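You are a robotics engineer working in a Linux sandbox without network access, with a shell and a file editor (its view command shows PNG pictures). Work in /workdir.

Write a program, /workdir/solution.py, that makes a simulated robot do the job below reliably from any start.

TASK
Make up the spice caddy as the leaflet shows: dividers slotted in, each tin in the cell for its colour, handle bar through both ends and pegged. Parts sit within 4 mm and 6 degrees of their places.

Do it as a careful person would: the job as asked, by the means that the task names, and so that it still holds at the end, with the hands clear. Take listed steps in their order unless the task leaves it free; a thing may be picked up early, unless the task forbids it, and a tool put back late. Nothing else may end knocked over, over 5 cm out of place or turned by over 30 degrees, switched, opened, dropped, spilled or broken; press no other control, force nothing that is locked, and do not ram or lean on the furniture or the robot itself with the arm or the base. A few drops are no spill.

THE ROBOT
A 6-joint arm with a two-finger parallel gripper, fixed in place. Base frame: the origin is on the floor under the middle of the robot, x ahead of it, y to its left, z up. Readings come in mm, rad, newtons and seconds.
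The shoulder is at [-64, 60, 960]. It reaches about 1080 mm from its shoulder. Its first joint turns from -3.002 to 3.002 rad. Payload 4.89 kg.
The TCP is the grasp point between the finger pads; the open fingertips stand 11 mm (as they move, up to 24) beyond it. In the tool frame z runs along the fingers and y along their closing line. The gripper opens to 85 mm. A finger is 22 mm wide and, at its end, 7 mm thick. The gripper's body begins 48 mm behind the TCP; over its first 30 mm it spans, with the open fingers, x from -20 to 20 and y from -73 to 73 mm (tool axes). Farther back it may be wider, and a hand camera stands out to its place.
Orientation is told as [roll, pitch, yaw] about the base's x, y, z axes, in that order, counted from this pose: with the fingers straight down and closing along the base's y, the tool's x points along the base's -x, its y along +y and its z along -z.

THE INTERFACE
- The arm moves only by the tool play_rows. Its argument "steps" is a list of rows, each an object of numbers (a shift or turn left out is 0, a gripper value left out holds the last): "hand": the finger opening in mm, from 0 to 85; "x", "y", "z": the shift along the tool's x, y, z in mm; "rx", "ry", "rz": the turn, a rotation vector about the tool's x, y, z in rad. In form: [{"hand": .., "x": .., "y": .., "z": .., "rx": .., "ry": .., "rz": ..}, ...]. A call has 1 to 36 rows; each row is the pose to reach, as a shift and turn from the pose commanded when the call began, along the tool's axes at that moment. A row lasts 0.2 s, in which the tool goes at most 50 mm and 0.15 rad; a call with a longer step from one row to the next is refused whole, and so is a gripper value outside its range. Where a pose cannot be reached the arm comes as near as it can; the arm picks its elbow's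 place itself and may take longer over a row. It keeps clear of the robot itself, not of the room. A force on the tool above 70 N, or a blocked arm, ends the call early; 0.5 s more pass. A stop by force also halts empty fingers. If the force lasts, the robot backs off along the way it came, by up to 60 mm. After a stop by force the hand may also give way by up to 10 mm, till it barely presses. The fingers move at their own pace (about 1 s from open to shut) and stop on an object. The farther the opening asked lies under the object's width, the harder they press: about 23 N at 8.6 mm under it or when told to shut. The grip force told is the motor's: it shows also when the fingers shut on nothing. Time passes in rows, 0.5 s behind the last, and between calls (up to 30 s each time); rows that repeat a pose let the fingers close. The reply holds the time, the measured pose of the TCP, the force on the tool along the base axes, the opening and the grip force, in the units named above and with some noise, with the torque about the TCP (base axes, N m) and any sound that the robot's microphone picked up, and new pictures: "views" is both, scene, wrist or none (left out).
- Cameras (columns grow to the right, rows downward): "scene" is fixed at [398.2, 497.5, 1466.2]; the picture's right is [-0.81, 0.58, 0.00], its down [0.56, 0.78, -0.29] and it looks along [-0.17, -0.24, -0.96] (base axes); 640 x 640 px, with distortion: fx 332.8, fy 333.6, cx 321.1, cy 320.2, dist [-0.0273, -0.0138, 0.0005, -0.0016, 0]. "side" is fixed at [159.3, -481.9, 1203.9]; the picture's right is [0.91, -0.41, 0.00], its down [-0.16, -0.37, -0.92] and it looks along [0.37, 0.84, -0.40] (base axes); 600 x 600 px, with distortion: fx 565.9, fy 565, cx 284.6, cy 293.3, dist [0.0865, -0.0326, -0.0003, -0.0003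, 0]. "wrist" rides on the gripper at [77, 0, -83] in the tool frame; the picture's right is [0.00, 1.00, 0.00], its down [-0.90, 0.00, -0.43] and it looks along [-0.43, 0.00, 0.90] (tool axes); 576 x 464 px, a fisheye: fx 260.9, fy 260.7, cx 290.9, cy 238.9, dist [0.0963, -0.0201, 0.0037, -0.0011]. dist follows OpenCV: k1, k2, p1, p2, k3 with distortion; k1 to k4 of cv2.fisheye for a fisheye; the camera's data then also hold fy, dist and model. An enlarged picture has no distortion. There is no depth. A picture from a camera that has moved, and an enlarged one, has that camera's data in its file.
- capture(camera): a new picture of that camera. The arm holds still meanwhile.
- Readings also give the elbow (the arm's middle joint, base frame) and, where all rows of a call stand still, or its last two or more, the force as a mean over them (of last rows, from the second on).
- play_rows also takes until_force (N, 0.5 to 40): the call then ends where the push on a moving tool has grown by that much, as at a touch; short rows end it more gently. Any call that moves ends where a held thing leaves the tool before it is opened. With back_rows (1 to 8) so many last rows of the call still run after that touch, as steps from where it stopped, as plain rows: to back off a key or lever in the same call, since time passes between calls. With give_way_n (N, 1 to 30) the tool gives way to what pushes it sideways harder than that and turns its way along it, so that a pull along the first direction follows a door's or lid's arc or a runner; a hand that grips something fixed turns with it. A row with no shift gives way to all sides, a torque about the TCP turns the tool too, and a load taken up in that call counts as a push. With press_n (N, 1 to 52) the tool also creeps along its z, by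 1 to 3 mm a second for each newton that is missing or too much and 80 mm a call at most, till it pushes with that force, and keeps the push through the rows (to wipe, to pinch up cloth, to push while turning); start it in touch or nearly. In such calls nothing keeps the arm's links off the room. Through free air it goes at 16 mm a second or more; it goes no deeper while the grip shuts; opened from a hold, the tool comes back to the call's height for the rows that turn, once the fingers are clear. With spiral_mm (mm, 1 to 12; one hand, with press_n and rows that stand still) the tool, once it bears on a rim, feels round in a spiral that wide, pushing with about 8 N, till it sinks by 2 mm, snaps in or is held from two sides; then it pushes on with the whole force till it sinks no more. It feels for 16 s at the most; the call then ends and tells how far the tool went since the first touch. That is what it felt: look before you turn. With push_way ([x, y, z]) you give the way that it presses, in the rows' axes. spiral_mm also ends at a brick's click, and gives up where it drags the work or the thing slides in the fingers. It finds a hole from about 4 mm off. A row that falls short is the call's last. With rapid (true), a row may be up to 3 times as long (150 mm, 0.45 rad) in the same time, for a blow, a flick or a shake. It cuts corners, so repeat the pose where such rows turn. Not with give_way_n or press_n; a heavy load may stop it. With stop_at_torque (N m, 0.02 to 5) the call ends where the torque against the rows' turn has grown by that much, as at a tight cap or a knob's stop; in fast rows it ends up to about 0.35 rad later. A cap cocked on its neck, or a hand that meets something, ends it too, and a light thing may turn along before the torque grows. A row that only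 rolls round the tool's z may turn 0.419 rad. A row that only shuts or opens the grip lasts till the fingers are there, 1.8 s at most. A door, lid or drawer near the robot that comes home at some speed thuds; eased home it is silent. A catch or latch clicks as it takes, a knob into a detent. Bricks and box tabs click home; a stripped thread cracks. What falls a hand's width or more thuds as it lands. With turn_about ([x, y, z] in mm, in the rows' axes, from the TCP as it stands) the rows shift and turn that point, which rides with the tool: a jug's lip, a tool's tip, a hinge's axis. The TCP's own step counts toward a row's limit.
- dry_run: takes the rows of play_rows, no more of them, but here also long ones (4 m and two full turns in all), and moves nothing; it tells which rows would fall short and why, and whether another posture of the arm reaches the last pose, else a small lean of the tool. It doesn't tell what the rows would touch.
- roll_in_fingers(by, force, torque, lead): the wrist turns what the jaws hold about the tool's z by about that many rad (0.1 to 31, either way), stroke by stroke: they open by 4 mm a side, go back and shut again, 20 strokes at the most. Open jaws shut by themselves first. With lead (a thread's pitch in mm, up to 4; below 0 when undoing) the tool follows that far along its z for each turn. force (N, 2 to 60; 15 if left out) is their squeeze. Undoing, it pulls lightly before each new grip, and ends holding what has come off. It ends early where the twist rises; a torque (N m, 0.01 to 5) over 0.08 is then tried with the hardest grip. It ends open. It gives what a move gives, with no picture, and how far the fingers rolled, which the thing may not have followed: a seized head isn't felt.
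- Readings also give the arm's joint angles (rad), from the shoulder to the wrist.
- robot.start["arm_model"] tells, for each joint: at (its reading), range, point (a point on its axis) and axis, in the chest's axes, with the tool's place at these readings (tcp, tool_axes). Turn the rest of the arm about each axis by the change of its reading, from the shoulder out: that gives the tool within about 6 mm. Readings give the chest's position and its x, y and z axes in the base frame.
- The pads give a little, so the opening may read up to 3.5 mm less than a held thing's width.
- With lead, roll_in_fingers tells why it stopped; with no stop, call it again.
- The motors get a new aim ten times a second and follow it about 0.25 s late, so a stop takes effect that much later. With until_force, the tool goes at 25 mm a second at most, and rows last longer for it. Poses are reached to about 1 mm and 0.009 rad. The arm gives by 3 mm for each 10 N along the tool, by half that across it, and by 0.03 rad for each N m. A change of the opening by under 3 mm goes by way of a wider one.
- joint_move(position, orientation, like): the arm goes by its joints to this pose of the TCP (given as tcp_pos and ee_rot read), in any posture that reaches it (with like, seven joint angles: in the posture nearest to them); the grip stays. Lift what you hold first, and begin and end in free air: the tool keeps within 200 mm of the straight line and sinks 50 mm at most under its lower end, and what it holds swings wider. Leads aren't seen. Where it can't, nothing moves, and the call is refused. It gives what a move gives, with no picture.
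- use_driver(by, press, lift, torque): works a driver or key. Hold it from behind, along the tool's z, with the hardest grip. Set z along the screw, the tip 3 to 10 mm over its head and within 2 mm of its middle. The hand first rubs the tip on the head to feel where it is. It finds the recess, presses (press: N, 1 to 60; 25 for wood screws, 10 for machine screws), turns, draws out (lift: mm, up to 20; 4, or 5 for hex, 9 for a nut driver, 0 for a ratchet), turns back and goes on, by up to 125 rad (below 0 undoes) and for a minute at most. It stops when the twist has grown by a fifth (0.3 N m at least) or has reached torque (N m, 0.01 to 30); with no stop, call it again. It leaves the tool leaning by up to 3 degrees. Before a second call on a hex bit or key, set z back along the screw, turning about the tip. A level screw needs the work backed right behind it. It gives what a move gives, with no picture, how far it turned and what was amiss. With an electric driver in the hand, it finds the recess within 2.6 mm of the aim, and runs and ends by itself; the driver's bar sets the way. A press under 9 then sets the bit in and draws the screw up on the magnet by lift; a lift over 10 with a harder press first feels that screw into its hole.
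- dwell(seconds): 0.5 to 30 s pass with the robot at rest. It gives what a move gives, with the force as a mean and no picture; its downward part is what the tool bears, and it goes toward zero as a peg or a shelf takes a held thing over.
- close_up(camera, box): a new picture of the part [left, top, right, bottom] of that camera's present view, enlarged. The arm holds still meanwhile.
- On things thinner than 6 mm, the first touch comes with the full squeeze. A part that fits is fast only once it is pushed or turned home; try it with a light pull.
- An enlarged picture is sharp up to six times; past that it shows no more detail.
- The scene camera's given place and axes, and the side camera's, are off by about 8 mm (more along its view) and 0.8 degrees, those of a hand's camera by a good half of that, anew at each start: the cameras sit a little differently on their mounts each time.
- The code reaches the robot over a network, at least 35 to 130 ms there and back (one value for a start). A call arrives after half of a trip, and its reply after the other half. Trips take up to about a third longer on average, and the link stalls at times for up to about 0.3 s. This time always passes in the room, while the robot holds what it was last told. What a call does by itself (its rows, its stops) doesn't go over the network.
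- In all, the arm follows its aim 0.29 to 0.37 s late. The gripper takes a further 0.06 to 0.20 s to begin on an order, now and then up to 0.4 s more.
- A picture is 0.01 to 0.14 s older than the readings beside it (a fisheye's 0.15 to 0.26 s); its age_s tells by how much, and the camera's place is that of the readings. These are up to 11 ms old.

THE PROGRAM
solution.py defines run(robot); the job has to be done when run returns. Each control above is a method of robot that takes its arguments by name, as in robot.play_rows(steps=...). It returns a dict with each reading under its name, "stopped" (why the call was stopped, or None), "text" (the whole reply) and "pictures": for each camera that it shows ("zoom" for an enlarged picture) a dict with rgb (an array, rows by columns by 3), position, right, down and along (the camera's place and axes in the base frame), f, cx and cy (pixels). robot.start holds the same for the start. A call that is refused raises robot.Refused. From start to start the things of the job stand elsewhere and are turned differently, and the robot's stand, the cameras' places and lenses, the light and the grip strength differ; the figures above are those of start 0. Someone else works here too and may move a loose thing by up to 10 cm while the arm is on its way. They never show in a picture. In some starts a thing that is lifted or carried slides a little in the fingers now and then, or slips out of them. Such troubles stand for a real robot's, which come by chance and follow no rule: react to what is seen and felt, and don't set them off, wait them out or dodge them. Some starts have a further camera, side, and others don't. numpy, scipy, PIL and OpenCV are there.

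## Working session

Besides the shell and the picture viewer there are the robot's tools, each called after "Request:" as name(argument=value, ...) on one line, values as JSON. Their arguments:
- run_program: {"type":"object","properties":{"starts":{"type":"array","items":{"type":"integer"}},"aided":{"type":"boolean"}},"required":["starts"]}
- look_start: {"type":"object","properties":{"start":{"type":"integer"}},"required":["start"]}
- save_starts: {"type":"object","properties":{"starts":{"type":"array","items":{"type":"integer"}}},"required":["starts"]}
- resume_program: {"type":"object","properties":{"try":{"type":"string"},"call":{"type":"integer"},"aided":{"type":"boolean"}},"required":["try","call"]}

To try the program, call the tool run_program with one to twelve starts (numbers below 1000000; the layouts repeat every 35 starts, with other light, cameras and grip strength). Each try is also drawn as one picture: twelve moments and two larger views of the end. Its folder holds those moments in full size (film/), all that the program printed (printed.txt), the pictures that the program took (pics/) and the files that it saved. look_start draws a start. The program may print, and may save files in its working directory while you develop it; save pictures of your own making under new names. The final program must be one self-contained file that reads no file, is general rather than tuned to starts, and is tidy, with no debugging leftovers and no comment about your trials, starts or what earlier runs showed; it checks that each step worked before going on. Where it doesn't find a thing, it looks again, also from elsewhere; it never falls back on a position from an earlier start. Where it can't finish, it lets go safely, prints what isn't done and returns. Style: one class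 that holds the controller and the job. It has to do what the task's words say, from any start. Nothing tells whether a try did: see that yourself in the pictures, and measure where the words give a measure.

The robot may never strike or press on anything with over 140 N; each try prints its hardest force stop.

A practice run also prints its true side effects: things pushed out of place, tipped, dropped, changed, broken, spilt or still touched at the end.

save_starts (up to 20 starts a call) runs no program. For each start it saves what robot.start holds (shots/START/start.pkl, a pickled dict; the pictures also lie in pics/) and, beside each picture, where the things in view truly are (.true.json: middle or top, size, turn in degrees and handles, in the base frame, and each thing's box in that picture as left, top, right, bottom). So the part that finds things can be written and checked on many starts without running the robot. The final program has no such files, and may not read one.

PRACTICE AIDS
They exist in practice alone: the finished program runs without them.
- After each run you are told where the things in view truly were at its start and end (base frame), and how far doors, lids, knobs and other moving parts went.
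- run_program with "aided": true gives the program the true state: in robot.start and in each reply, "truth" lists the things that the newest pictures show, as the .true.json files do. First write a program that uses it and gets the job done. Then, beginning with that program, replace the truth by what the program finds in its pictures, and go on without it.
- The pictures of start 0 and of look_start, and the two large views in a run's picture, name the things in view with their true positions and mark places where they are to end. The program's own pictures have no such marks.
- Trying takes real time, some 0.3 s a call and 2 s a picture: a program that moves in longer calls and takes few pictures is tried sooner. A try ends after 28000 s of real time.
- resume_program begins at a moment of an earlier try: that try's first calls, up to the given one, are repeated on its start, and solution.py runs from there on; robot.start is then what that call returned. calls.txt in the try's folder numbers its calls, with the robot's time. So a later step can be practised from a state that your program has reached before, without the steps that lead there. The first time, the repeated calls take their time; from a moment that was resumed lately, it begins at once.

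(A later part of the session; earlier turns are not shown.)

```bash
cd /workdir; wc -l src/*; cat w/mk.sh; cat src/q_job.py
```

```text
  306 src/a_geom.py
   65 src/b_view.py
  202 src/c_edge.py
  374 src/d_parts.py
  248 src/m_arm.py
  157 src/n_track.py
  150 src/p_plan.py
  261 src/q_job.py
 1763 total
#!/bin/bash
cd /workdir
if [ "$1" = final ]; then cat src/[a-z]_*.py | grep -v -E '(^|[ :])note\(' > solution.py; else cat src/[a-z]_*.py w/dev.py $1 > solution.py; fi
python3 -c "import solution" && wc -l solution.py
    # ------------------------------------------------------------ handling parts

    def let_go(self, opening):
        """Opens the fingers and draws the hand back along itself."""
        if self.held:
            self.held.pose, self.held = self.tool @ self.in_hand, None
        self.grip(opening)
        path = list(itertools.takewhile(lambda tool: self.solve(tool) is not None,
                                        line(self.tool, self.tool @ pose(-HOVER * Z), 12)))
        self.play(path + path[-1:] * 2)

    def grasp(self, part, pick):
        """Takes hold of a part after a last look at it; tells False if that look calls for a new plan."""
        def miss(why):
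            self.misses.append(tool)
            self.let_go(pick.opening)
            return self.lose(part, why)

        self.travel(pick.tool @ pose(-HOVER * Z), pick.opening)
        planned = part.pose
        found_again = part.last is not None and np.linalg.norm(part.last - planned[:3, 3]) < 5
        if not self.measure(part, [self.close_up(part)], LEVEL) and not found_again:
            raise self.lose(part, 'it is no longer where it was')
        tool = part.pose @ inverse(planned) @ pick.tool
        if gap(tool, pick.tool)[0] > 3 or gap(tool, pick.tool)[1] > 0.04:
            return False
        part.last = None
        arrived = self.feel([tool @ pose(-40 * Z), tool], 4)
        if gap(self.tool, tool)[0] > (4 if arrived else 2):
            raise miss('the fingers met something on their way to it')
        self.grip(pick.width - 12)
        note('grasp', part.name, six(inverse(tool) @ self.tool), self.opening, self.force)
        if not -min(4.5, pick.width / 2) < self.opening - pick.width < 2.5:
            if 'divider' in part.kind:      # one that lay aslant rears up between the pads, and is left on its edge
                self.grip(0)
            raise miss('the fingers did not close on it as planned')
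        self.held, self.bite, self.sag = part, self.opening, -self.tool[2, :3]
        self.in_hand = pose((inverse(self.tool) @ tool)[:3, 3] * [1, 0, 1]) @ inverse(pick.way.tool)
        return True

    def guide(self, route, force, beyond=0.0):
        """Feels the held part along a route, and on by `beyond`; tells by how much it stopped short of the end."""
        direction = unit(route[-1][:3, 3] - route[-2][:3, 3])
        tools = [place @ inverse(self.in_hand) for place in (*route[:-1], shifted(route[-1], beyond * direction))]
        short = np.inf
        for _ in range(3):
            arrived = self.feel(tools, force)
            note('guide', six(inverse(route[-1]) @ self.tool @ self.in_hand), self.force, arrived)
            before, short = short, (tools[-1] - self.tool)[:3, 3] @ direction - beyond
            if arrived or short < 1.5 or short > before - 1.5:
                break
            tools = [tool for tool in tools if (tool - self.tool)[:3, 3] @ direction > -1]
        return short

    def feel_for_hole(self):
        """Rubs the held peg round on the rim that it bears on until it sinks in; tells how far it sank."""
        before = self.tool
        self.play([self.commanded] * 2, press_n=6, spiral_mm=4, push_way=(-before[2, :3]).tolist())
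        note('spiral', (self.tool - before)[:3, 3])
        return (before - self.tool)[2, 3]

    def back_out(self, route):
        """Takes the held part back to the beginning of the route on which it was held up."""
        direction, place = unit(route[-1][:3, 3] - route[-2][:3, 3]), self.tool @ self.in_hand
        behind = route[:1] + [step for step in route[1:] if (place - step)[:3, 3] @ direction > 1]
        self.feel([step @ inverse(self.in_hand) for step in behind[::-1]], 15)

    def put(self, part, target):
        """Brings the held part to a goal, lets it go and sees how it rests; tells False if its seat won't take it."""
        def route(offset):
            view, change = self.check_hold(), pose()
            if not target.rank:
                self.track_caddy([self.picture()])
                if part.kind == 'peg':
                    self.measure(self.bar, [view], (2, 2, 0.2, 0, 0, 0.002))
                change = self.seat_of(part) @ inverse(planned)
            return [change @ shifted(place, target.rest[:3, :3] @ offset * (place is not target.route[-1]))
                    for place in target.route]

        planned = None if target.rank else self.seat_of(part)
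        force, beyond = 12 if 'divider' in part.kind and not target.rank else 6, 3 * (part.kind != 'bar' or target.rank > 0)
        self.travel(target.route[0] @ inverse(self.in_hand))
        for offset in target.offsets:
            way = route(offset)
            if self.caddy_lost and not target.rank:
                return False
            self.guide(way[:2], 4)
            way = route(offset)
            short = self.guide(way[1:], force, beyond)
            if part.kind == 'peg' and short > target.near:
                short -= self.feel_for_hole()
            if short < target.near or (target.rank and offset is target.offsets[-1]):
                self.let_go(self.bite + target.slack)
                self.inspect(part, way[-1] @ inverse(target.route[-1]) @ target.rest, short < 2)
                return True
            self.back_out(way)
        return False

    def inspect(self, part, expected, felt_right):
        """Finds out how a part has come to rest: by one look where all went well, else by three."""
        released, part.pose = part.pose, expected
        views = [self.close_up(part)]
        if felt_right and gap(released, expected)[0] < 3 and self.measure(part, views, (2, 2, 0.5, 0.01, 0.01, 0.02)):
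            if gap(part.pose, expected)[0] < 2 and gap(part.pose, expected)[1] < 0.04:
                return
        for _ in range(2):
            views.append(self.look(expected[:3, 3], max(abs(part.shape.skin).max() + 20, 90), views))
        self.track_caddy(views[1:])
        part.pose = expected
        if not self.measure(part, views, FREELY, released):
            raise self.lose(part, 'it is not where it was put')

    def carry_out(self, part, plan):
        """Picks a part up and brings it to the plan's goal or, failing that, back to where it was."""
        note('plan', part.name, round(plan.cost, 1), 'hold', six(plan.pick.way.tool @ pose(rotation=TOOL_DOWN)), plan.pick.opening, 'to', plan.goal.rank, plan.goal.rest[:3, 3])
        if not self.grasp(part, plan.pick):
            return
        origin = self.tool @ self.in_hand
        try:
            self.play(line(self.tool, shifted(self.tool, 40 * Z), 8))
            if not self.put(part, plan.goal):
                raise Trouble('it did not go in')
        finally:
            if self.held:
                self.put(part, goal(from_above(origin, (65, 42, 0)), 7, [2.5 * Y, 5 * Y], 1))

    def draw_through(self, bar):
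        """Takes the threaded bar near its leading end and draws it through the second hole to its seat."""
        seat = self.seat_of(bar)
        if seat[:3, 0] @ bar.pose[:3, 0] < 0:
            seat = seat @ pose(rotation=turn(Z, np.pi))
        behind = (inverse(seat) @ bar.pose)[0, 3]
        route = [seat @ pose(behind * X), seat]
        solids, options = self.obstacles(bar), []
        for x, tilt, angle in itertools.product((120, 90, 60), (0, -0.3, 0.3), around(2)):
            way = hold((120 - x) / 15 + 5 * abs(tilt), (-np.sign(behind) * np.cos(angle) * x, 0, 0), 5.5, 16, tilt)
            tools = [place @ pose(rotation=turn(Z, angle)) @ way.tool for place in (bar.pose, seat)]
            stages = [(tool @ pose(-back * Z), 30) for tool in tools for back in (0, HOVER)]
            options.append(Record(cost=way.cost + self.effort(stages, solids, AWKWARD), tool=tools[0], opening=30,
                                  width=16, angle=angle, way=way))
        pick = min(options, key=lambda option: option.cost)
        note('draw', behind, pick.cost)
        if np.isinf(pick.cost):
            raise Impasse('it cannot be reached')
        if self.grasp(bar, pick):
            short = self.guide([place @ pose(rotation=turn(Z, pick.angle)) for place in route], 8)
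            self.let_go(30)
            self.inspect(bar, bar.pose, short < 2)

    def make_room(self, part):
        """Moves a loose neighbour that keeps the hand from a part."""
        others = [other for other in filter(self.loose, self.parts) if other is not part]
        for other in sorted(others, key=lambda other: clearance(apply(part.pose, part.shape.skin), part_solids(other), 300))[:3]:
            with supposing(other, None):
                plan = self.plan(part, self.ways_in(part) + self.stopovers(part))
            aside = [Record(**{**vars(stop), 'cost': 0}) for stop in self.stopovers(other)
                     if gap(stop.rest, part.pose)[0] > 130 and gap(stop.rest, other.pose)[0] > 30] if plan else []
            plan = self.plan(other, aside)
            if plan:
                return self.carry_out(other, plan)
        raise Impasse('no way to take it was found')

    # ------------------------------------------------------------ the job

    @property
    def bar(self):
        return next(part for part in self.parts if part.kind == 'bar')

    def loose(self, part):
        return part.pose is not None and not part.done

    def seated(self, part, leeway=None):
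        error = inverse(self.caddy @ part.seat) @ part.pose
        if np.linalg.norm(error[:3, 3]) < 30: note('seated?', part.name, error[:3, 3], error[:2, 2] * 57)
        leeway = leeway or {'bar': 1.8, 'tin': 2.6}.get(part.kind, 3.2)
        return np.linalg.norm(error[:2, 3]) < leeway and -3 < error[2, 3] < 2.5 and error[2, 2] > np.cos(0.08)

    def threaded(self, bar):
        """Whether the bar passes through one of the caddy's holes."""
        holes = apply(inverse(bar.pose) @ self.caddy, [(0, side * (END_IN + END_OUT) / 2, HOLE_Z) for side in (1, -1)])
        return (abs(holes) < BAR / 2).all(1).any()

    def advance(self, part):
        """Takes a part one move nearer to its seat."""
        if part.kind == 'bar':
            if self.threaded(part):
                return self.draw_through(part)
            self.find_holes(part)
        plan = self.plan_for(part)
        return self.carry_out(part, plan) if plan else self.make_room(part)

    def fit_in(self, part):
        """Works on a part until it is seen in its seat, or nothing more can be done."""
        for _ in range(14):
            try:
                if self.caddy_lost:
                    self.search_caddy()
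                if part.pose is None:
                    self.search(part)
                if not self.seated(part):
                    self.advance(part)
                part.done = self.seated(part)
                if part.done:
                    return
            except Trouble as trouble:
                note('TROUBLE', part.name, trouble)
                print(f'{part.name}: {trouble}')
                if self.held:
                    raise
                if isinstance(trouble, Impasse):
                    return

    def check_work(self, parts):
        """Looks at the caddy from all sides to see whether parts have stayed in their seats."""
        views = [view for side in (1, -1) for view in self.look_round(apply(self.caddy, 90 * side * Y)[:2])]
        self.review(views, [part for part in parts if part.done])
        for part in parts:
            part.done = part.done and self.seated(part, 3.2)

    def make_up(self):
        """Does the leaflet's steps in turn. What is stuck or disturbed gets another turn before the next step."""
        self.get_bearings()
        for part in self.parts:
            if part.pose is None:
                with suppress(Impasse):
                    self.search(part)
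        due = []
        for kind, step in itertools.groupby(self.parts, key=lambda part: part.kind):
            due += step
            for _ in range(3):
                for part in due:
                    if not part.done:
                        self.fit_in(part)
                self.check_work([part for part in due if part.kind == kind or 'divider' not in part.kind])
                if all(part.done for part in due):
                    break
            else:
                raise Impasse(f'the step with the {kind} could not be finished')

    def stand_back(self):
        """Sets down whatever is still held, and takes the hand away."""
        if self.held:
            self.feel([shifted(self.tool, -self.tool[2, 3] * Z)], 4)
            self.let_go(self.bite + 8)
        joints = self.raised(self.tool, 330)
        if joints is not None:
            self.travel(self.tool_at(joints))

    def work_through(self):
        for task in (self.make_up, self.stand_back):
            try:
                task()
            except (Trouble, self.robot.Refused) as trouble:
                note('STOPPED', trouble)
                print(f'Stopped: {trouble}')
        missing = [part.name for part in self.parts if not part.done]
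        print(f"Not in place: {', '.join(missing)}" if missing else 'The caddy is made up.')


def run(robot):
    CaddyMaker(robot).work_through()
```

```bash
cd /workdir; cat src/d_parts.py
```

```text
# ---------------------------------------------------------------- the parts

def flat_outline(corners, segments, step):
    """The visible edges of a convex body with flat faces, as a function of the eye's place."""
    edges, planes = along_edges(segments, step), solid(corners).planes
    on_face = abs(edges[:, :3] @ planes[:, :3].T + planes[:, 3]) < 0.1
    return lambda eye: edges[(on_face & (planes @ [*eye, 1] > 0)).any(1)]


def round_outline(profile, solids, step):
    """The visible edges of a turned body, given by heights and radii, as a function of the eye's place."""
    corners = np.array([(0, 0, profile[0][0]), *((radius, 0, z) for z, radius in profile), (0, 0, profile[-1][0])], float)
    normals = np.cross(Y, unit(np.diff(corners, axis=0)))
    rims = np.array([np.array([corners[k], Y, normals[k - 1], normals[k]]) @ turn(Z, a)
                     for k in range(1, len(normals)) if np.cross(normals[k], normals[k - 1])[1] > 0.5
                     for a in around(int(6.3 * corners[k, 0] / step))])
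    sharp = np.einsum('ij,ij->i', rims[:, 2], rims[:, 3]) < 0.5
    flank = along_edges([(a, b) for a, b in zip(corners, corners[1:]) if b[2] - a[2] > 3], step)

    def outline(eye):
        faces_seen = (np.einsum('ijk,ik->ij', rims[:, 2:], eye - rims[:, 0]) > 0).sum(1)
        rows = rims[(faces_seen == 1) | (sharp & (faces_seen == 2)), :2].reshape(-1, 6)
        cosine = (flank[:, 0] + flank[:, 3] / flank[:, 5] * (eye[2] - flank[:, 2])) / max(np.hypot(*eye[:2]), 1e-6)
        radius, _, z, outward, _, upward = flank[abs(cosine) < 0.8].T
        for side in (1, -1):
            a = np.arctan2(eye[1], eye[0]) + side * np.arccos(cosine[abs(cosine) < 0.8])
            rows = np.vstack([rows, np.column_stack([radius * np.cos(a), radius * np.sin(a), z,
                                                     outward * np.cos(a), outward * np.sin(a), upward])])
        return rows[~hidden(rows[:, :3], eye, solids)] if len(rows) else rows

    return outline


def box_edges(size):
    return [(a, b) for a, b in itertools.combinations(box_corners(-size / 2, size / 2), 2) if (a != b).sum() == 1]


def hold(cost, point, bite, width, tilt=0.0, roll=0.0):
    """A way to hold a part: `point` lies between the pads, `bite` mm above the fingertips, and then all is rolled."""
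    tool = pose(rotation=turn(X, roll)) @ pose(point, turn(Y, tilt) @ TOOL_DOWN) @ pose((bite - fingertip(width)) * Z)
    return Record(cost=cost, tool=tool, width=width)


def low_hold(cost, corner, width, tilt, lying):
    """A hold on a thin part that lies in the given way, with the lowest corner of the pads at `corner`."""
    way = hold(cost, corner + 11 * np.sign(tilt) * np.array([-np.cos(tilt), 0, np.sin(tilt)]), 0, width, tilt)
    way.tool = pose(rotation=lying.T) @ way.tool
    return way


def flanks(axis, stations):
    """Points on an axis, each with its direction and with how far to either side the part's contour shows."""
    return [np.r_[along * axis, axis, side * radius] for along, radius in stations for side in (1, -1)]


def rest(rotation, height, level, contour, yaws, beyond=0.0):
    """A way for a part to rest, with the contour that it then shows `level` mm over its origin.

    Crosswise marks `beyond` its ends count against edges that run on farther than the part's own would.
    """
    edges = along_edges(loop([(x, y, level) for x, y in contour]), 1.5)
    marks = [(x + np.sign(x) * (6 + d), y, level, *Y) for x, y in contour for d in np.arange(beyond)]
    return Record(rotation=rotation, height=height, edges=np.vstack([edges, *marks]), yaws=yaws)


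def oblong(length, width):
    return np.array([(-1, -1), (1, -1), (1, 1), (-1, 1)]) * [length / 2, width / 2]


def ring(radius):
    return [radius * heading(a)[:2] for a in around(28)]


def box_paint(size):
    return np.array([np.r_[x * size[0] * X + normal * size / 2, normal]
                     for x in np.linspace(-0.42, 0.42, 24) for normal in (Y, -Y, Z, -Z)])


def round_paint(radius, heights, top):
    return np.array([np.r_[radius * heading(a) + z * Z, heading(a)] for z in heights for a in around(24)]
                    + [np.r_[radius / 2 * heading(a) + top * Z, Z] for a in around(6)])


def divider_shape(size, notches, side):
    corners, yaws = box_corners(-size / 2, size / 2), around(int(size[0] / 2)) / 2
    segments = box_edges(size) + [((x + dx, y, 0), (x + dx, y, side * 18))
                                  for x in notches for dx in (-3, 3) for y in (-2.5, 2.5)]
    crossings = [*oblong(size[0], 36), *((x + dx, side * 18) for x in notches for dx in (-5.2, 5.2))]
    segments += [((x, y - 0.1, z), (x, y + 0.1, z)) for x, z in crossings for y in np.linspace(-1.4, 1.4, 3)]
    bodies, palm = [solid(corners)], hand_skin(36)[hand_skin(36)[:, 2] < -45]
    across = [low_hold(abs(x) / 25 + 3 * abs(tilt) + 12 * abs(lean),
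                       np.array([x, 0, -1.4 - 18 * abs(np.sin(lean))]), 36 * np.cos(lean) + 5 * abs(np.sin(lean)), tilt,
                       turn(X, side * np.pi / 2 + lean))
              for x in np.arange(-3, 4) * 15 for tilt in np.arange(-4, 5) * 0.21 for side in (1, -1)
              for lean in np.arange(-3, 4) * 0.17]
    return Record(
        bodies=bodies, skin=box_skin(-size / 2, size / 2, 12), outline=flat_outline(corners, segments, 3),
        paint=box_paint(size), detail=2.5, turns=around(2), lookalike=END_FOR_END,
        sketch=np.array([np.r_[x * size[0], 0, z, X, 0] for x in np.linspace(-0.44, 0.44, 6) for z in (-18, 18)]
                        + [np.r_[x * size[0], 0, z, Z, 0] for x in (-0.5, 0.5) for z in (-9, 0, 9)]),
        rests=[rest(np.eye(3), 18, 18, oblong(size[0], 5), yaws, 25)],
        falls=[rest(turn(X, np.pi / 2), height, 2.5, oblong(size[0], 36), yaws, 25) for height in (2.5, 15)],
        holds=[hold(abs(x) / 15 + 4 * abs(tilt) + extra, (x, 0, z), bite, 5, tilt)
               for x in (0, -14, 14, -26, 26, -34, 34) for tilt in np.arange(-6, 7) * 0.14 if x * tilt >= 0
               for z, bite, extra in ((9, 10, 0), (13, 4, 10))],
        side_holds=[way for way in across if clearance(apply(way.tool, palm), bodies) > 4]
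        + [hold(3, (s * 14, 0, 9), 10, 5, s * tilt, np.pi) for s in (1, -1) for tilt in (0.5, 0.75)])


def bar_shape():
    main = BAR - [10, 0, 0]
    corners = np.vstack([box_corners(-main / 2, main / 2), box_corners((-190, -5, -5), (190, 5, 5))])
    segments = [(a, b) for a, b in box_edges(main) if a[0] != b[0]]
    for s in (1, -1):
        segments += loop([(s * 190, y, z) for y, z in oblong(10, 10)])
        for z in (-8, 8):
            segments += loop([4.5 * heading(a) + [s * PEG_HOLE, 0, z] for a in around(16)])
    holds, side_holds = ([hold(abs(x - 24) / 10 + 5 * abs(tilt) + extra, (s * x, 0, 0), bite, 16, tilt, roll)
                          for x in (24, 45, 70, 100) for s in (1, -1) for roll in rolls
                          for tilt, bite, extra in ((0, 5.5, 0), (-0.3, 5.5, 0), (0.3, 5.5, 0), (0, 2, 6), (0, -3, 22))]
                         for rolls in ([0], (np.pi / 2, -np.pi / 2)))
    return Record(
        bodies=[solid(corners)], skin=box_skin(-BAR / 2, BAR / 2, 10), outline=flat_outline(corners, segments, 4),
        paint=box_paint(BAR), detail=4.0, turns=around(2), lookalike=pose(rotation=turn(X, np.pi / 4)),
        sketch=np.array(flanks(X, [(x, 9.5) for x in np.linspace(-182, 182, 9)])), holds=holds, side_holds=side_holds,
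        rests=[rest(np.eye(3), height, 8, oblong(376, 16), around(200) / 2, 70) for height in (8, 18)], falls=[])


def tin_shape():
    bodies = [solid(round_skin(TIN, 7))]
    return Record(
        bodies=bodies, skin=round_skin(TIN, 12), outline=round_outline(TIN_PROFILE, bodies, 3),
        paint=round_paint(21.5, (-28, -20, -12, 32), 40), detail=3.0, turns=around(60), lookalike=END_FOR_END,
        sketch=np.array(flanks(Z, [(z, 21.6) for z in (-30, -10, 10, 30)])
                        + [np.r_[21 * heading(a) + z * Z, heading(a + np.pi / 2), 0] for a in around(6) for z in (-39, 39)]),
        rests=[rest(np.eye(3), 40, 39.5, ring(22), [0.0]), rest(LYING, 21.7, 3, oblong(81, 44), around(24) / 2)],
        falls=[rest(np.eye(3), FLOOR_Z + 40, 39.5, ring(22), [0.0])]
        + [rest(LYING, height + 21.7, 3, oblong(81, 44), around(24) / 2) for height in (12, RIM_Z)],
        holds=[hold(4 * abs(tilt) + extra, (0, 0, z), bite, 44, tilt)
               for tilt in np.arange(-7, 8) * 0.15 for z, bite, extra in ((28, 12, 0), (31, 7, 3))]
        + [hold(20, (0, 0, 34), 3, 44, side * tilt) for tilt in np.arange(8, 17) * 0.05 for side in (1, -1)],
        side_holds=[hold(3 * abs(tilt) + abs(z) / 20 + extra, (0, 0, z), bite, 44, side * np.pi / 2 + tilt)
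                    for tilt in np.arange(-4, 5) * 0.23 for side in (1, -1) for z in (0, -25, 25)
                    for bite, extra in ((10, 0), (5, 3))]
        + [hold(extra, (0, 0, -31 * side * np.sign(tilt)), bite, 44, side * np.pi / 2 + tilt)
           for tilt in np.r_[-9:0, 1:10] * 0.075 for side in (1, -1) for bite, extra in ((5, 10), (2.5, 24))]
        + [Record(cost=5 + 2 * shy, tool=pose(rotation=turn(X, side * np.pi / 2)) @ pose(-(1 + 12 * shy) * Z), width=80)
           for side in (1, -1) for shy in (0, 1)])


def peg_shape():
    bodies, side = [solid(round_skin([section], 4), 3) for section in PEG], [(-32, 3), (-8, 4), (-8, 7), (8, 7)]
    return Record(
        bodies=bodies, skin=round_skin(PEG, 6), outline=round_outline(PEG_PROFILE, bodies, 1.5),
        paint=round_paint(6.8, (-4, 2), 8), detail=2.0, turns=around(36), lookalike=pose(-24 * Z) @ END_FOR_END,
        sketch=np.array(flanks(Z, [(-28, 3), (-21, 3.9), (-13, 3.9), (-5, 6.8), (0, 6.8), (5, 6.8)])),
        rests=[rest(np.eye(3), 32, 7, ring(6.6), [0.0]),
               rest(LYING, 7, 0, side + [(x, -y) for x, y in side[::-1]], around(32))], falls=[],
        holds=[hold(abs(x) / 4 + 5 * abs(tilt), (x, 0, 2), 7, 14, tilt) for x in (0, -4, 4) for tilt in np.arange(-4, 5) * 0.22]
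        + mirrored([low_hold(6, -5.5 * Z, 14, tilt, LYING) for tilt in (0.55, 0.75, 0.95)]),
        side_holds=mirrored([low_hold(3 * abs(tilt), -5 * Z, 14, tilt, LYING) for tilt in (0, -0.4, 0.4)]
                            + [low_hold(4, np.array([-21, 0, -5.5]), 8, -0.78, LYING)]))


def mirrored(holds):
    """Each hold with the hand's camera on either side."""
    return [Record(cost=way.cost, tool=way.tool @ pose(rotation=turn(Z, angle)), width=way.width)
            for way in holds for angle in around(2)]


END_FOR_END, LYING = pose(rotation=turn(X, np.pi)), turn(Y, np.pi / 2)
SHAPES = {'short divider': divider_shape(SHORT, [0], 1), 'long divider': divider_shape(LONG, SLOTS, -1),
          'tin': tin_shape(), 'bar': bar_shape(), 'peg': peg_shape()}


def face_up(place):
    """A pose of the bar, rolled by quarter turns so that its z is uppermost."""
    return max((place @ pose(rotation=turn(X, roll)) for roll in around(4)), key=lambda rolled: rolled[2, 2])


def part_solids(part):
    return moved(part.shape.bodies, part.pose)


@contextmanager
def supposing(part, place):
    """Puts a part elsewhere (or, given None, nowhere) for the sake of a plan."""
    real, part.pose = part.pose, place
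    try:
        yield
    finally:
        part.pose = real


# ---------------------------------------------------------------- finding the parts

def guesses(views, shape, resting, area):
    """The poses in an area at which the pictures most look like a part that rests in the given way."""
    result, rim = [], abs(resting.edges[:, :2]).max() * np.array([-1, 1, -1, 1])
    for z in (0.0, TABLE_Z):
        best, yaws = -1.0, 0.0
        outline = resting.edges + [0, 0, z + resting.height, 0, 0, 0]
        for yaw, grid, score in match_edges(views, outline, area + rim, shape.detail, resting.yaws):
            best, yaws = np.maximum(score, best), np.where(score > best, yaw, yaws)
        borne = within(MAT, grid, -8) if z == 0 else within(TABLE, grid) & ~within(MAT, grid, 20)
        peaks = borne & within(area, grid) & (best == ndimage.maximum_filter(best, 5)) & (best > 0.06)
        result += zip(best[peaks], grid[peaks] + (z + resting.height) * Z, yaws[peaks])
    result.sort(key=lambda guess: -guess[0])
    return [pose(place, turn(Z, yaw) @ resting.rotation) for _, place, yaw in result[:120]]


def colour_seen(views, paint, place, solids):
    """The usual colour of points on a surface, each given with its normal, against the pictures' brightness.

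    Points that are overexposed to white count as off-white.
    """
    off_white = np.array([[0.9, 0.85, 0.75]])
    samples = [off_white]
    for view in views:
        points, normals = placed(place, paint)
        facing = np.einsum('ij,ij->i', normals, unit(view.pose[:3, 3] - points)) > 0.22
        rgb = sample(view.rgb, project(view, points[facing & in_sight(view, points, solids)]))
        samples += [rgb[np.median(rgb, 1) < 0.85] / (view.brightness * view.cast),
                    off_white.repeat((rgb.min(1) > 0.8).sum() // 2, 0)]
    return np.median(np.vstack(samples), 0)


def colour_error(rgb, name):
    def spot(hue, saturation, lightness):
        chroma = saturation * np.minimum(1, lightness / 0.35) * np.exp(1j * np.radians(hue))
        return np.stack([chroma.real, chroma.imag, 0.3 * np.log(lightness + 0.05)], -1)

    hsv = cv2.cvtColor(np.float32(rgb).reshape(1, -1, 3), cv2.COLOR_RGB2HSV)[0]
    return np.linalg.norm(spot(*hsv.T) - spot(*COLOURS[name]), axis=-1).reshape(np.shape(rgb)[:-1])[()]


def clues(view, colours, blur, known):
    """Maps of a picture's edge directions and of its likeness to the colours, blanked where known solids show."""
    down, right = np.gradient(cv2.GaussianBlur(view.lab, (3, 3), 0), axis=(0, 1))
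    direction = ((right + 1j * down) ** 2).sum(-1)
    direction /= -abs(direction) - 20
    error = np.min([colour_error(view.rgb / (view.brightness * view.cast), name) for name in colours], 0)
    likeness = np.maximum(np.exp(-(error / 0.28) ** 2), 0.8 * (view.rgb.min(-1) > 0.85))
    maps = np.float32(np.dstack([direction.real, direction.imag, likeness]) * view.usable[..., None])
    for body in known:
        cv2.fillConvexPoly(maps, cv2.convexHull(np.int32(np.clip(project(view, body.corners), -9999, 9999))), (0, 0, 0.2))
    return cv2.GaussianBlur(maps, (0, 0), blur * view.focal[0] / SEARCH_DISTANCE)


def free_guesses(views, shape, colours, area, known):
    """Poses at any height and lean at which the pictures look like a part.

    The part's sketch is hung at random on short lines that all pictures show as edges, and then climbs uphill.
    """
    def edge_merit(points, tangents, radii):
        total = 0
        for view, image in zip(views, maps):
            contour = points + radii * unit(np.cross(tangents, points - view.pose[:3, 3]))
            pixels = project(view, contour)
            directions = (unit(project(view, contour + tangents) - pixels) @ [1, -1j]) ** 2
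            total += (sample(image, pixels) @ [1, 1j, 0] * directions).real
        return total

    def colour_merit(points):
        return 0.4 * sum(sample(image, project(view, points))[..., 2] for view, image in zip(views, maps))

    def merit(places, rotations):
        points, tangents, inner = (np.swapaxes(rotations @ rows.T, 1, 2) for rows in (sketch[:, :3], sketch[:, 3:6], core))
        return (edge_merit(places[:, None] + points, tangents, sketch[:, 6:]).mean(1)
                + colour_merit(places[:, None] + inner).mean(1))

    def frames(axes):
        sides = unit(np.cross(axes, chance.normal(size=axes.shape)))
        return np.stack([axes, sides, np.cross(axes, sides)], -1)

    chance, sketch, extent = np.random.default_rng(0), shape.sketch, abs(shape.skin).max(0)
    core, levers = np.unique(sketch[:, :3] * (1 - 7 / np.maximum(extent, 20)), axis=0), np.sqrt(extent @ extent - extent ** 2)
    maps = [clues(view, colours, 0.8 * shape.detail, known) for view in views]
    points = chance.uniform([area[0], area[2], 0], [area[1], area[3], 1], (1200000, 3))
    points[:, 2] = ground(points) + chance.exponential(35, len(points))
    tangents = unit(chance.normal(size=points.shape) * chance.choice([(1, 1, 0.05), (1, 1, 0.7)], len(points)))
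    kept = np.argsort(-edge_merit(points, tangents, 0) - 0.5 * colour_merit(points))[:15000].repeat(8)
    strokes = chance.choice(sketch, len(kept))
    own = frames(strokes[:, 3:6] * chance.choice([-1, 1], (len(kept), 1)))
    rotations = frames(tangents[kept]) @ np.swapaxes(own, 1, 2)
    places = points[kept] - np.einsum('nij,nj->ni', rotations, strokes[:, :3] + strokes[:, 6:] * own[..., 1])
    merits = merit(places, rotations)
    for count, step in [(8000, 5)] * 10 + [(2000, 3)] * 30 + [(500, 1.5)] * 50:
        kept = np.argsort(-merits)
        kept = kept[np.sort(np.unique(places[kept] // shape.detail @ [1, 1e3, 1e6], return_index=True)[1])][:count]
        places, rotations, merits = places[kept], rotations[kept], merits[kept]
        x = chance.normal(0, step, (len(kept), 6)) * (chance.random((len(kept), 6)) < 0.4)
        moves = (places + np.einsum('nij,nj->ni', rotations, x[:, :3] * np.maximum(1, extent / 30)),
                 rotations @ Rotation.from_rotvec(x[:, 3:] / levers).as_matrix())
        trial = merit(*moves)
        better = trial > merits
        places[better], rotations[better], merits[better] = moves[0][better], moves[1][better], trial[better]
    result = []
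    for k in np.argsort(-merits):
        if all(np.linalg.norm(places[k] - other[:3, 3]) > 2.5 * shape.detail for other in result):
            result.append(pose(places[k], rotations[k]))
    return result


def showing(views, shape, place):
    return [view for view in views if in_sight(view, apply(place, shape.skin[::5])).any()]


def credit(result):
    """How believable a fitted pose is: parts are seldom upside down."""
    place, fit = result
    return fit - 0.15 * (place[2, 2] < -0.9)


def sightings(views, shape, colours, hunches, solids, count):
    """Where the pictures bear out guesses at parts of a shape in one of the colours, the surest first."""
    def likely(place, overlap, tolerance):
        if clearance(place[None, :3, 3], solids) < 7 - overlap or clearance(apply(place, shape.skin), solids) < -overlap:
            return False
        seen = showing(views, shape, place)
        rgb = colour_seen(seen, shape.paint, place, solids)
        return (min(colour_error(rgb, name) for name in colours) < tolerance
                and sum(in_sight(view, apply(place, shape.skin), solids).mean() for view in seen) > 1)

    found, reaches = [], shape.detail * np.array([3, 2, 1.4, 1, 0.6, 0.4])
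    for poses, lean in hunches:
        for guess in itertools.islice((place for place in poses if likely(place, 14, 0.4)), count):
            seen = showing(views, shape, guess)
            place, fit = max((fit_shape(seen, shape.outline, start, reaches, [5, 5, 5, lean, lean, lean], solids)
                              for start in (guess, guess @ shape.lookalike)), key=credit)
            if fit > 0.55 and likely(place, 5, 0.33):
                found.append(Record(pose=place, fit=fit, rgb=colour_seen(seen, shape.paint, place, solids), shape=shape))
    distinct = []
    for sighting in sorted(found, key=lambda sighting: -credit((sighting.pose, sighting.fit))):
        if all(clearance(apply(sighting.pose, shape.skin * 0.7), part_solids(other)) > 0 for other in distinct):
            distinct.append(sighting)
    return distinct


def goal(route, near, sidesteps=(), rank=0, rest=None, slack=7.5):
    """A place to put a part, with the route there: where careful moving begins, where the last look is taken, and on.

    A part that is held up within `near` of the end has arrived; otherwise the `sidesteps` are tried. `rank` tells how
    many more moves the part may need from there, and `rest` how it settles when the fingers open by `slack`.
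    """
    return Record(route=route, near=near, rank=rank, rest=route[-1] if rest is None else rest, slack=slack,
                  offsets=[0 * X] * (1 if rank else 2) + [side * step for step in sidesteps for side in (1, -1)],
                  cost=None if rank else 0)


def from_above(place, rises=(45, 20, 0)):
    return [shifted(place, rise * Z) for rise in rises]


def into_hole(seat, rank):
    """The goals for a peg: pushed home, or let go part of the way in where the hand has no room to go lower."""
    return [goal(from_above(seat, (60, 33, drop)), 12 - drop / 2, [2.5 * Y, 2.5 * X], rank, seat) for drop in (0, 10, 15)]


def kit():
    """The parts in the order of the leaflet's steps, each with its seat in the caddy's frame."""
    def part(kind, name, colour, place, yaw=0.0):
        return Record(kind=kind, name=name, colour=colour, shape=SHAPES[kind], seat=pose(place, turn(Z, yaw)),
                      pose=None, last=None, done=False)

    parts = [part('short divider', f'short divider {k + 1}', 'birch', (0, y, FLOOR_Z + 18)) for k, y in enumerate(SLOTS)]
    parts.append(part('long divider', 'long divider', 'birch', (0, 0, FLOOR_Z + 18), np.pi / 2))
    parts += [part('tin', f'{colour} tin', colour, (x, y, FLOOR_Z + 40))
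              for x, row in zip(CELL_X, ROWS) for y, colour in zip(CELL_Y, row)]
    parts.append(part('bar', 'handle bar', 'walnut', (0, 0, HOLE_Z), np.pi / 2))
    return parts + [part('peg', f'{side} peg', 'brass', (0, y, HOLE_Z + 16))
                    for side, y in (('right', -PEG_HOLE), ('left', PEG_HOLE))]
```

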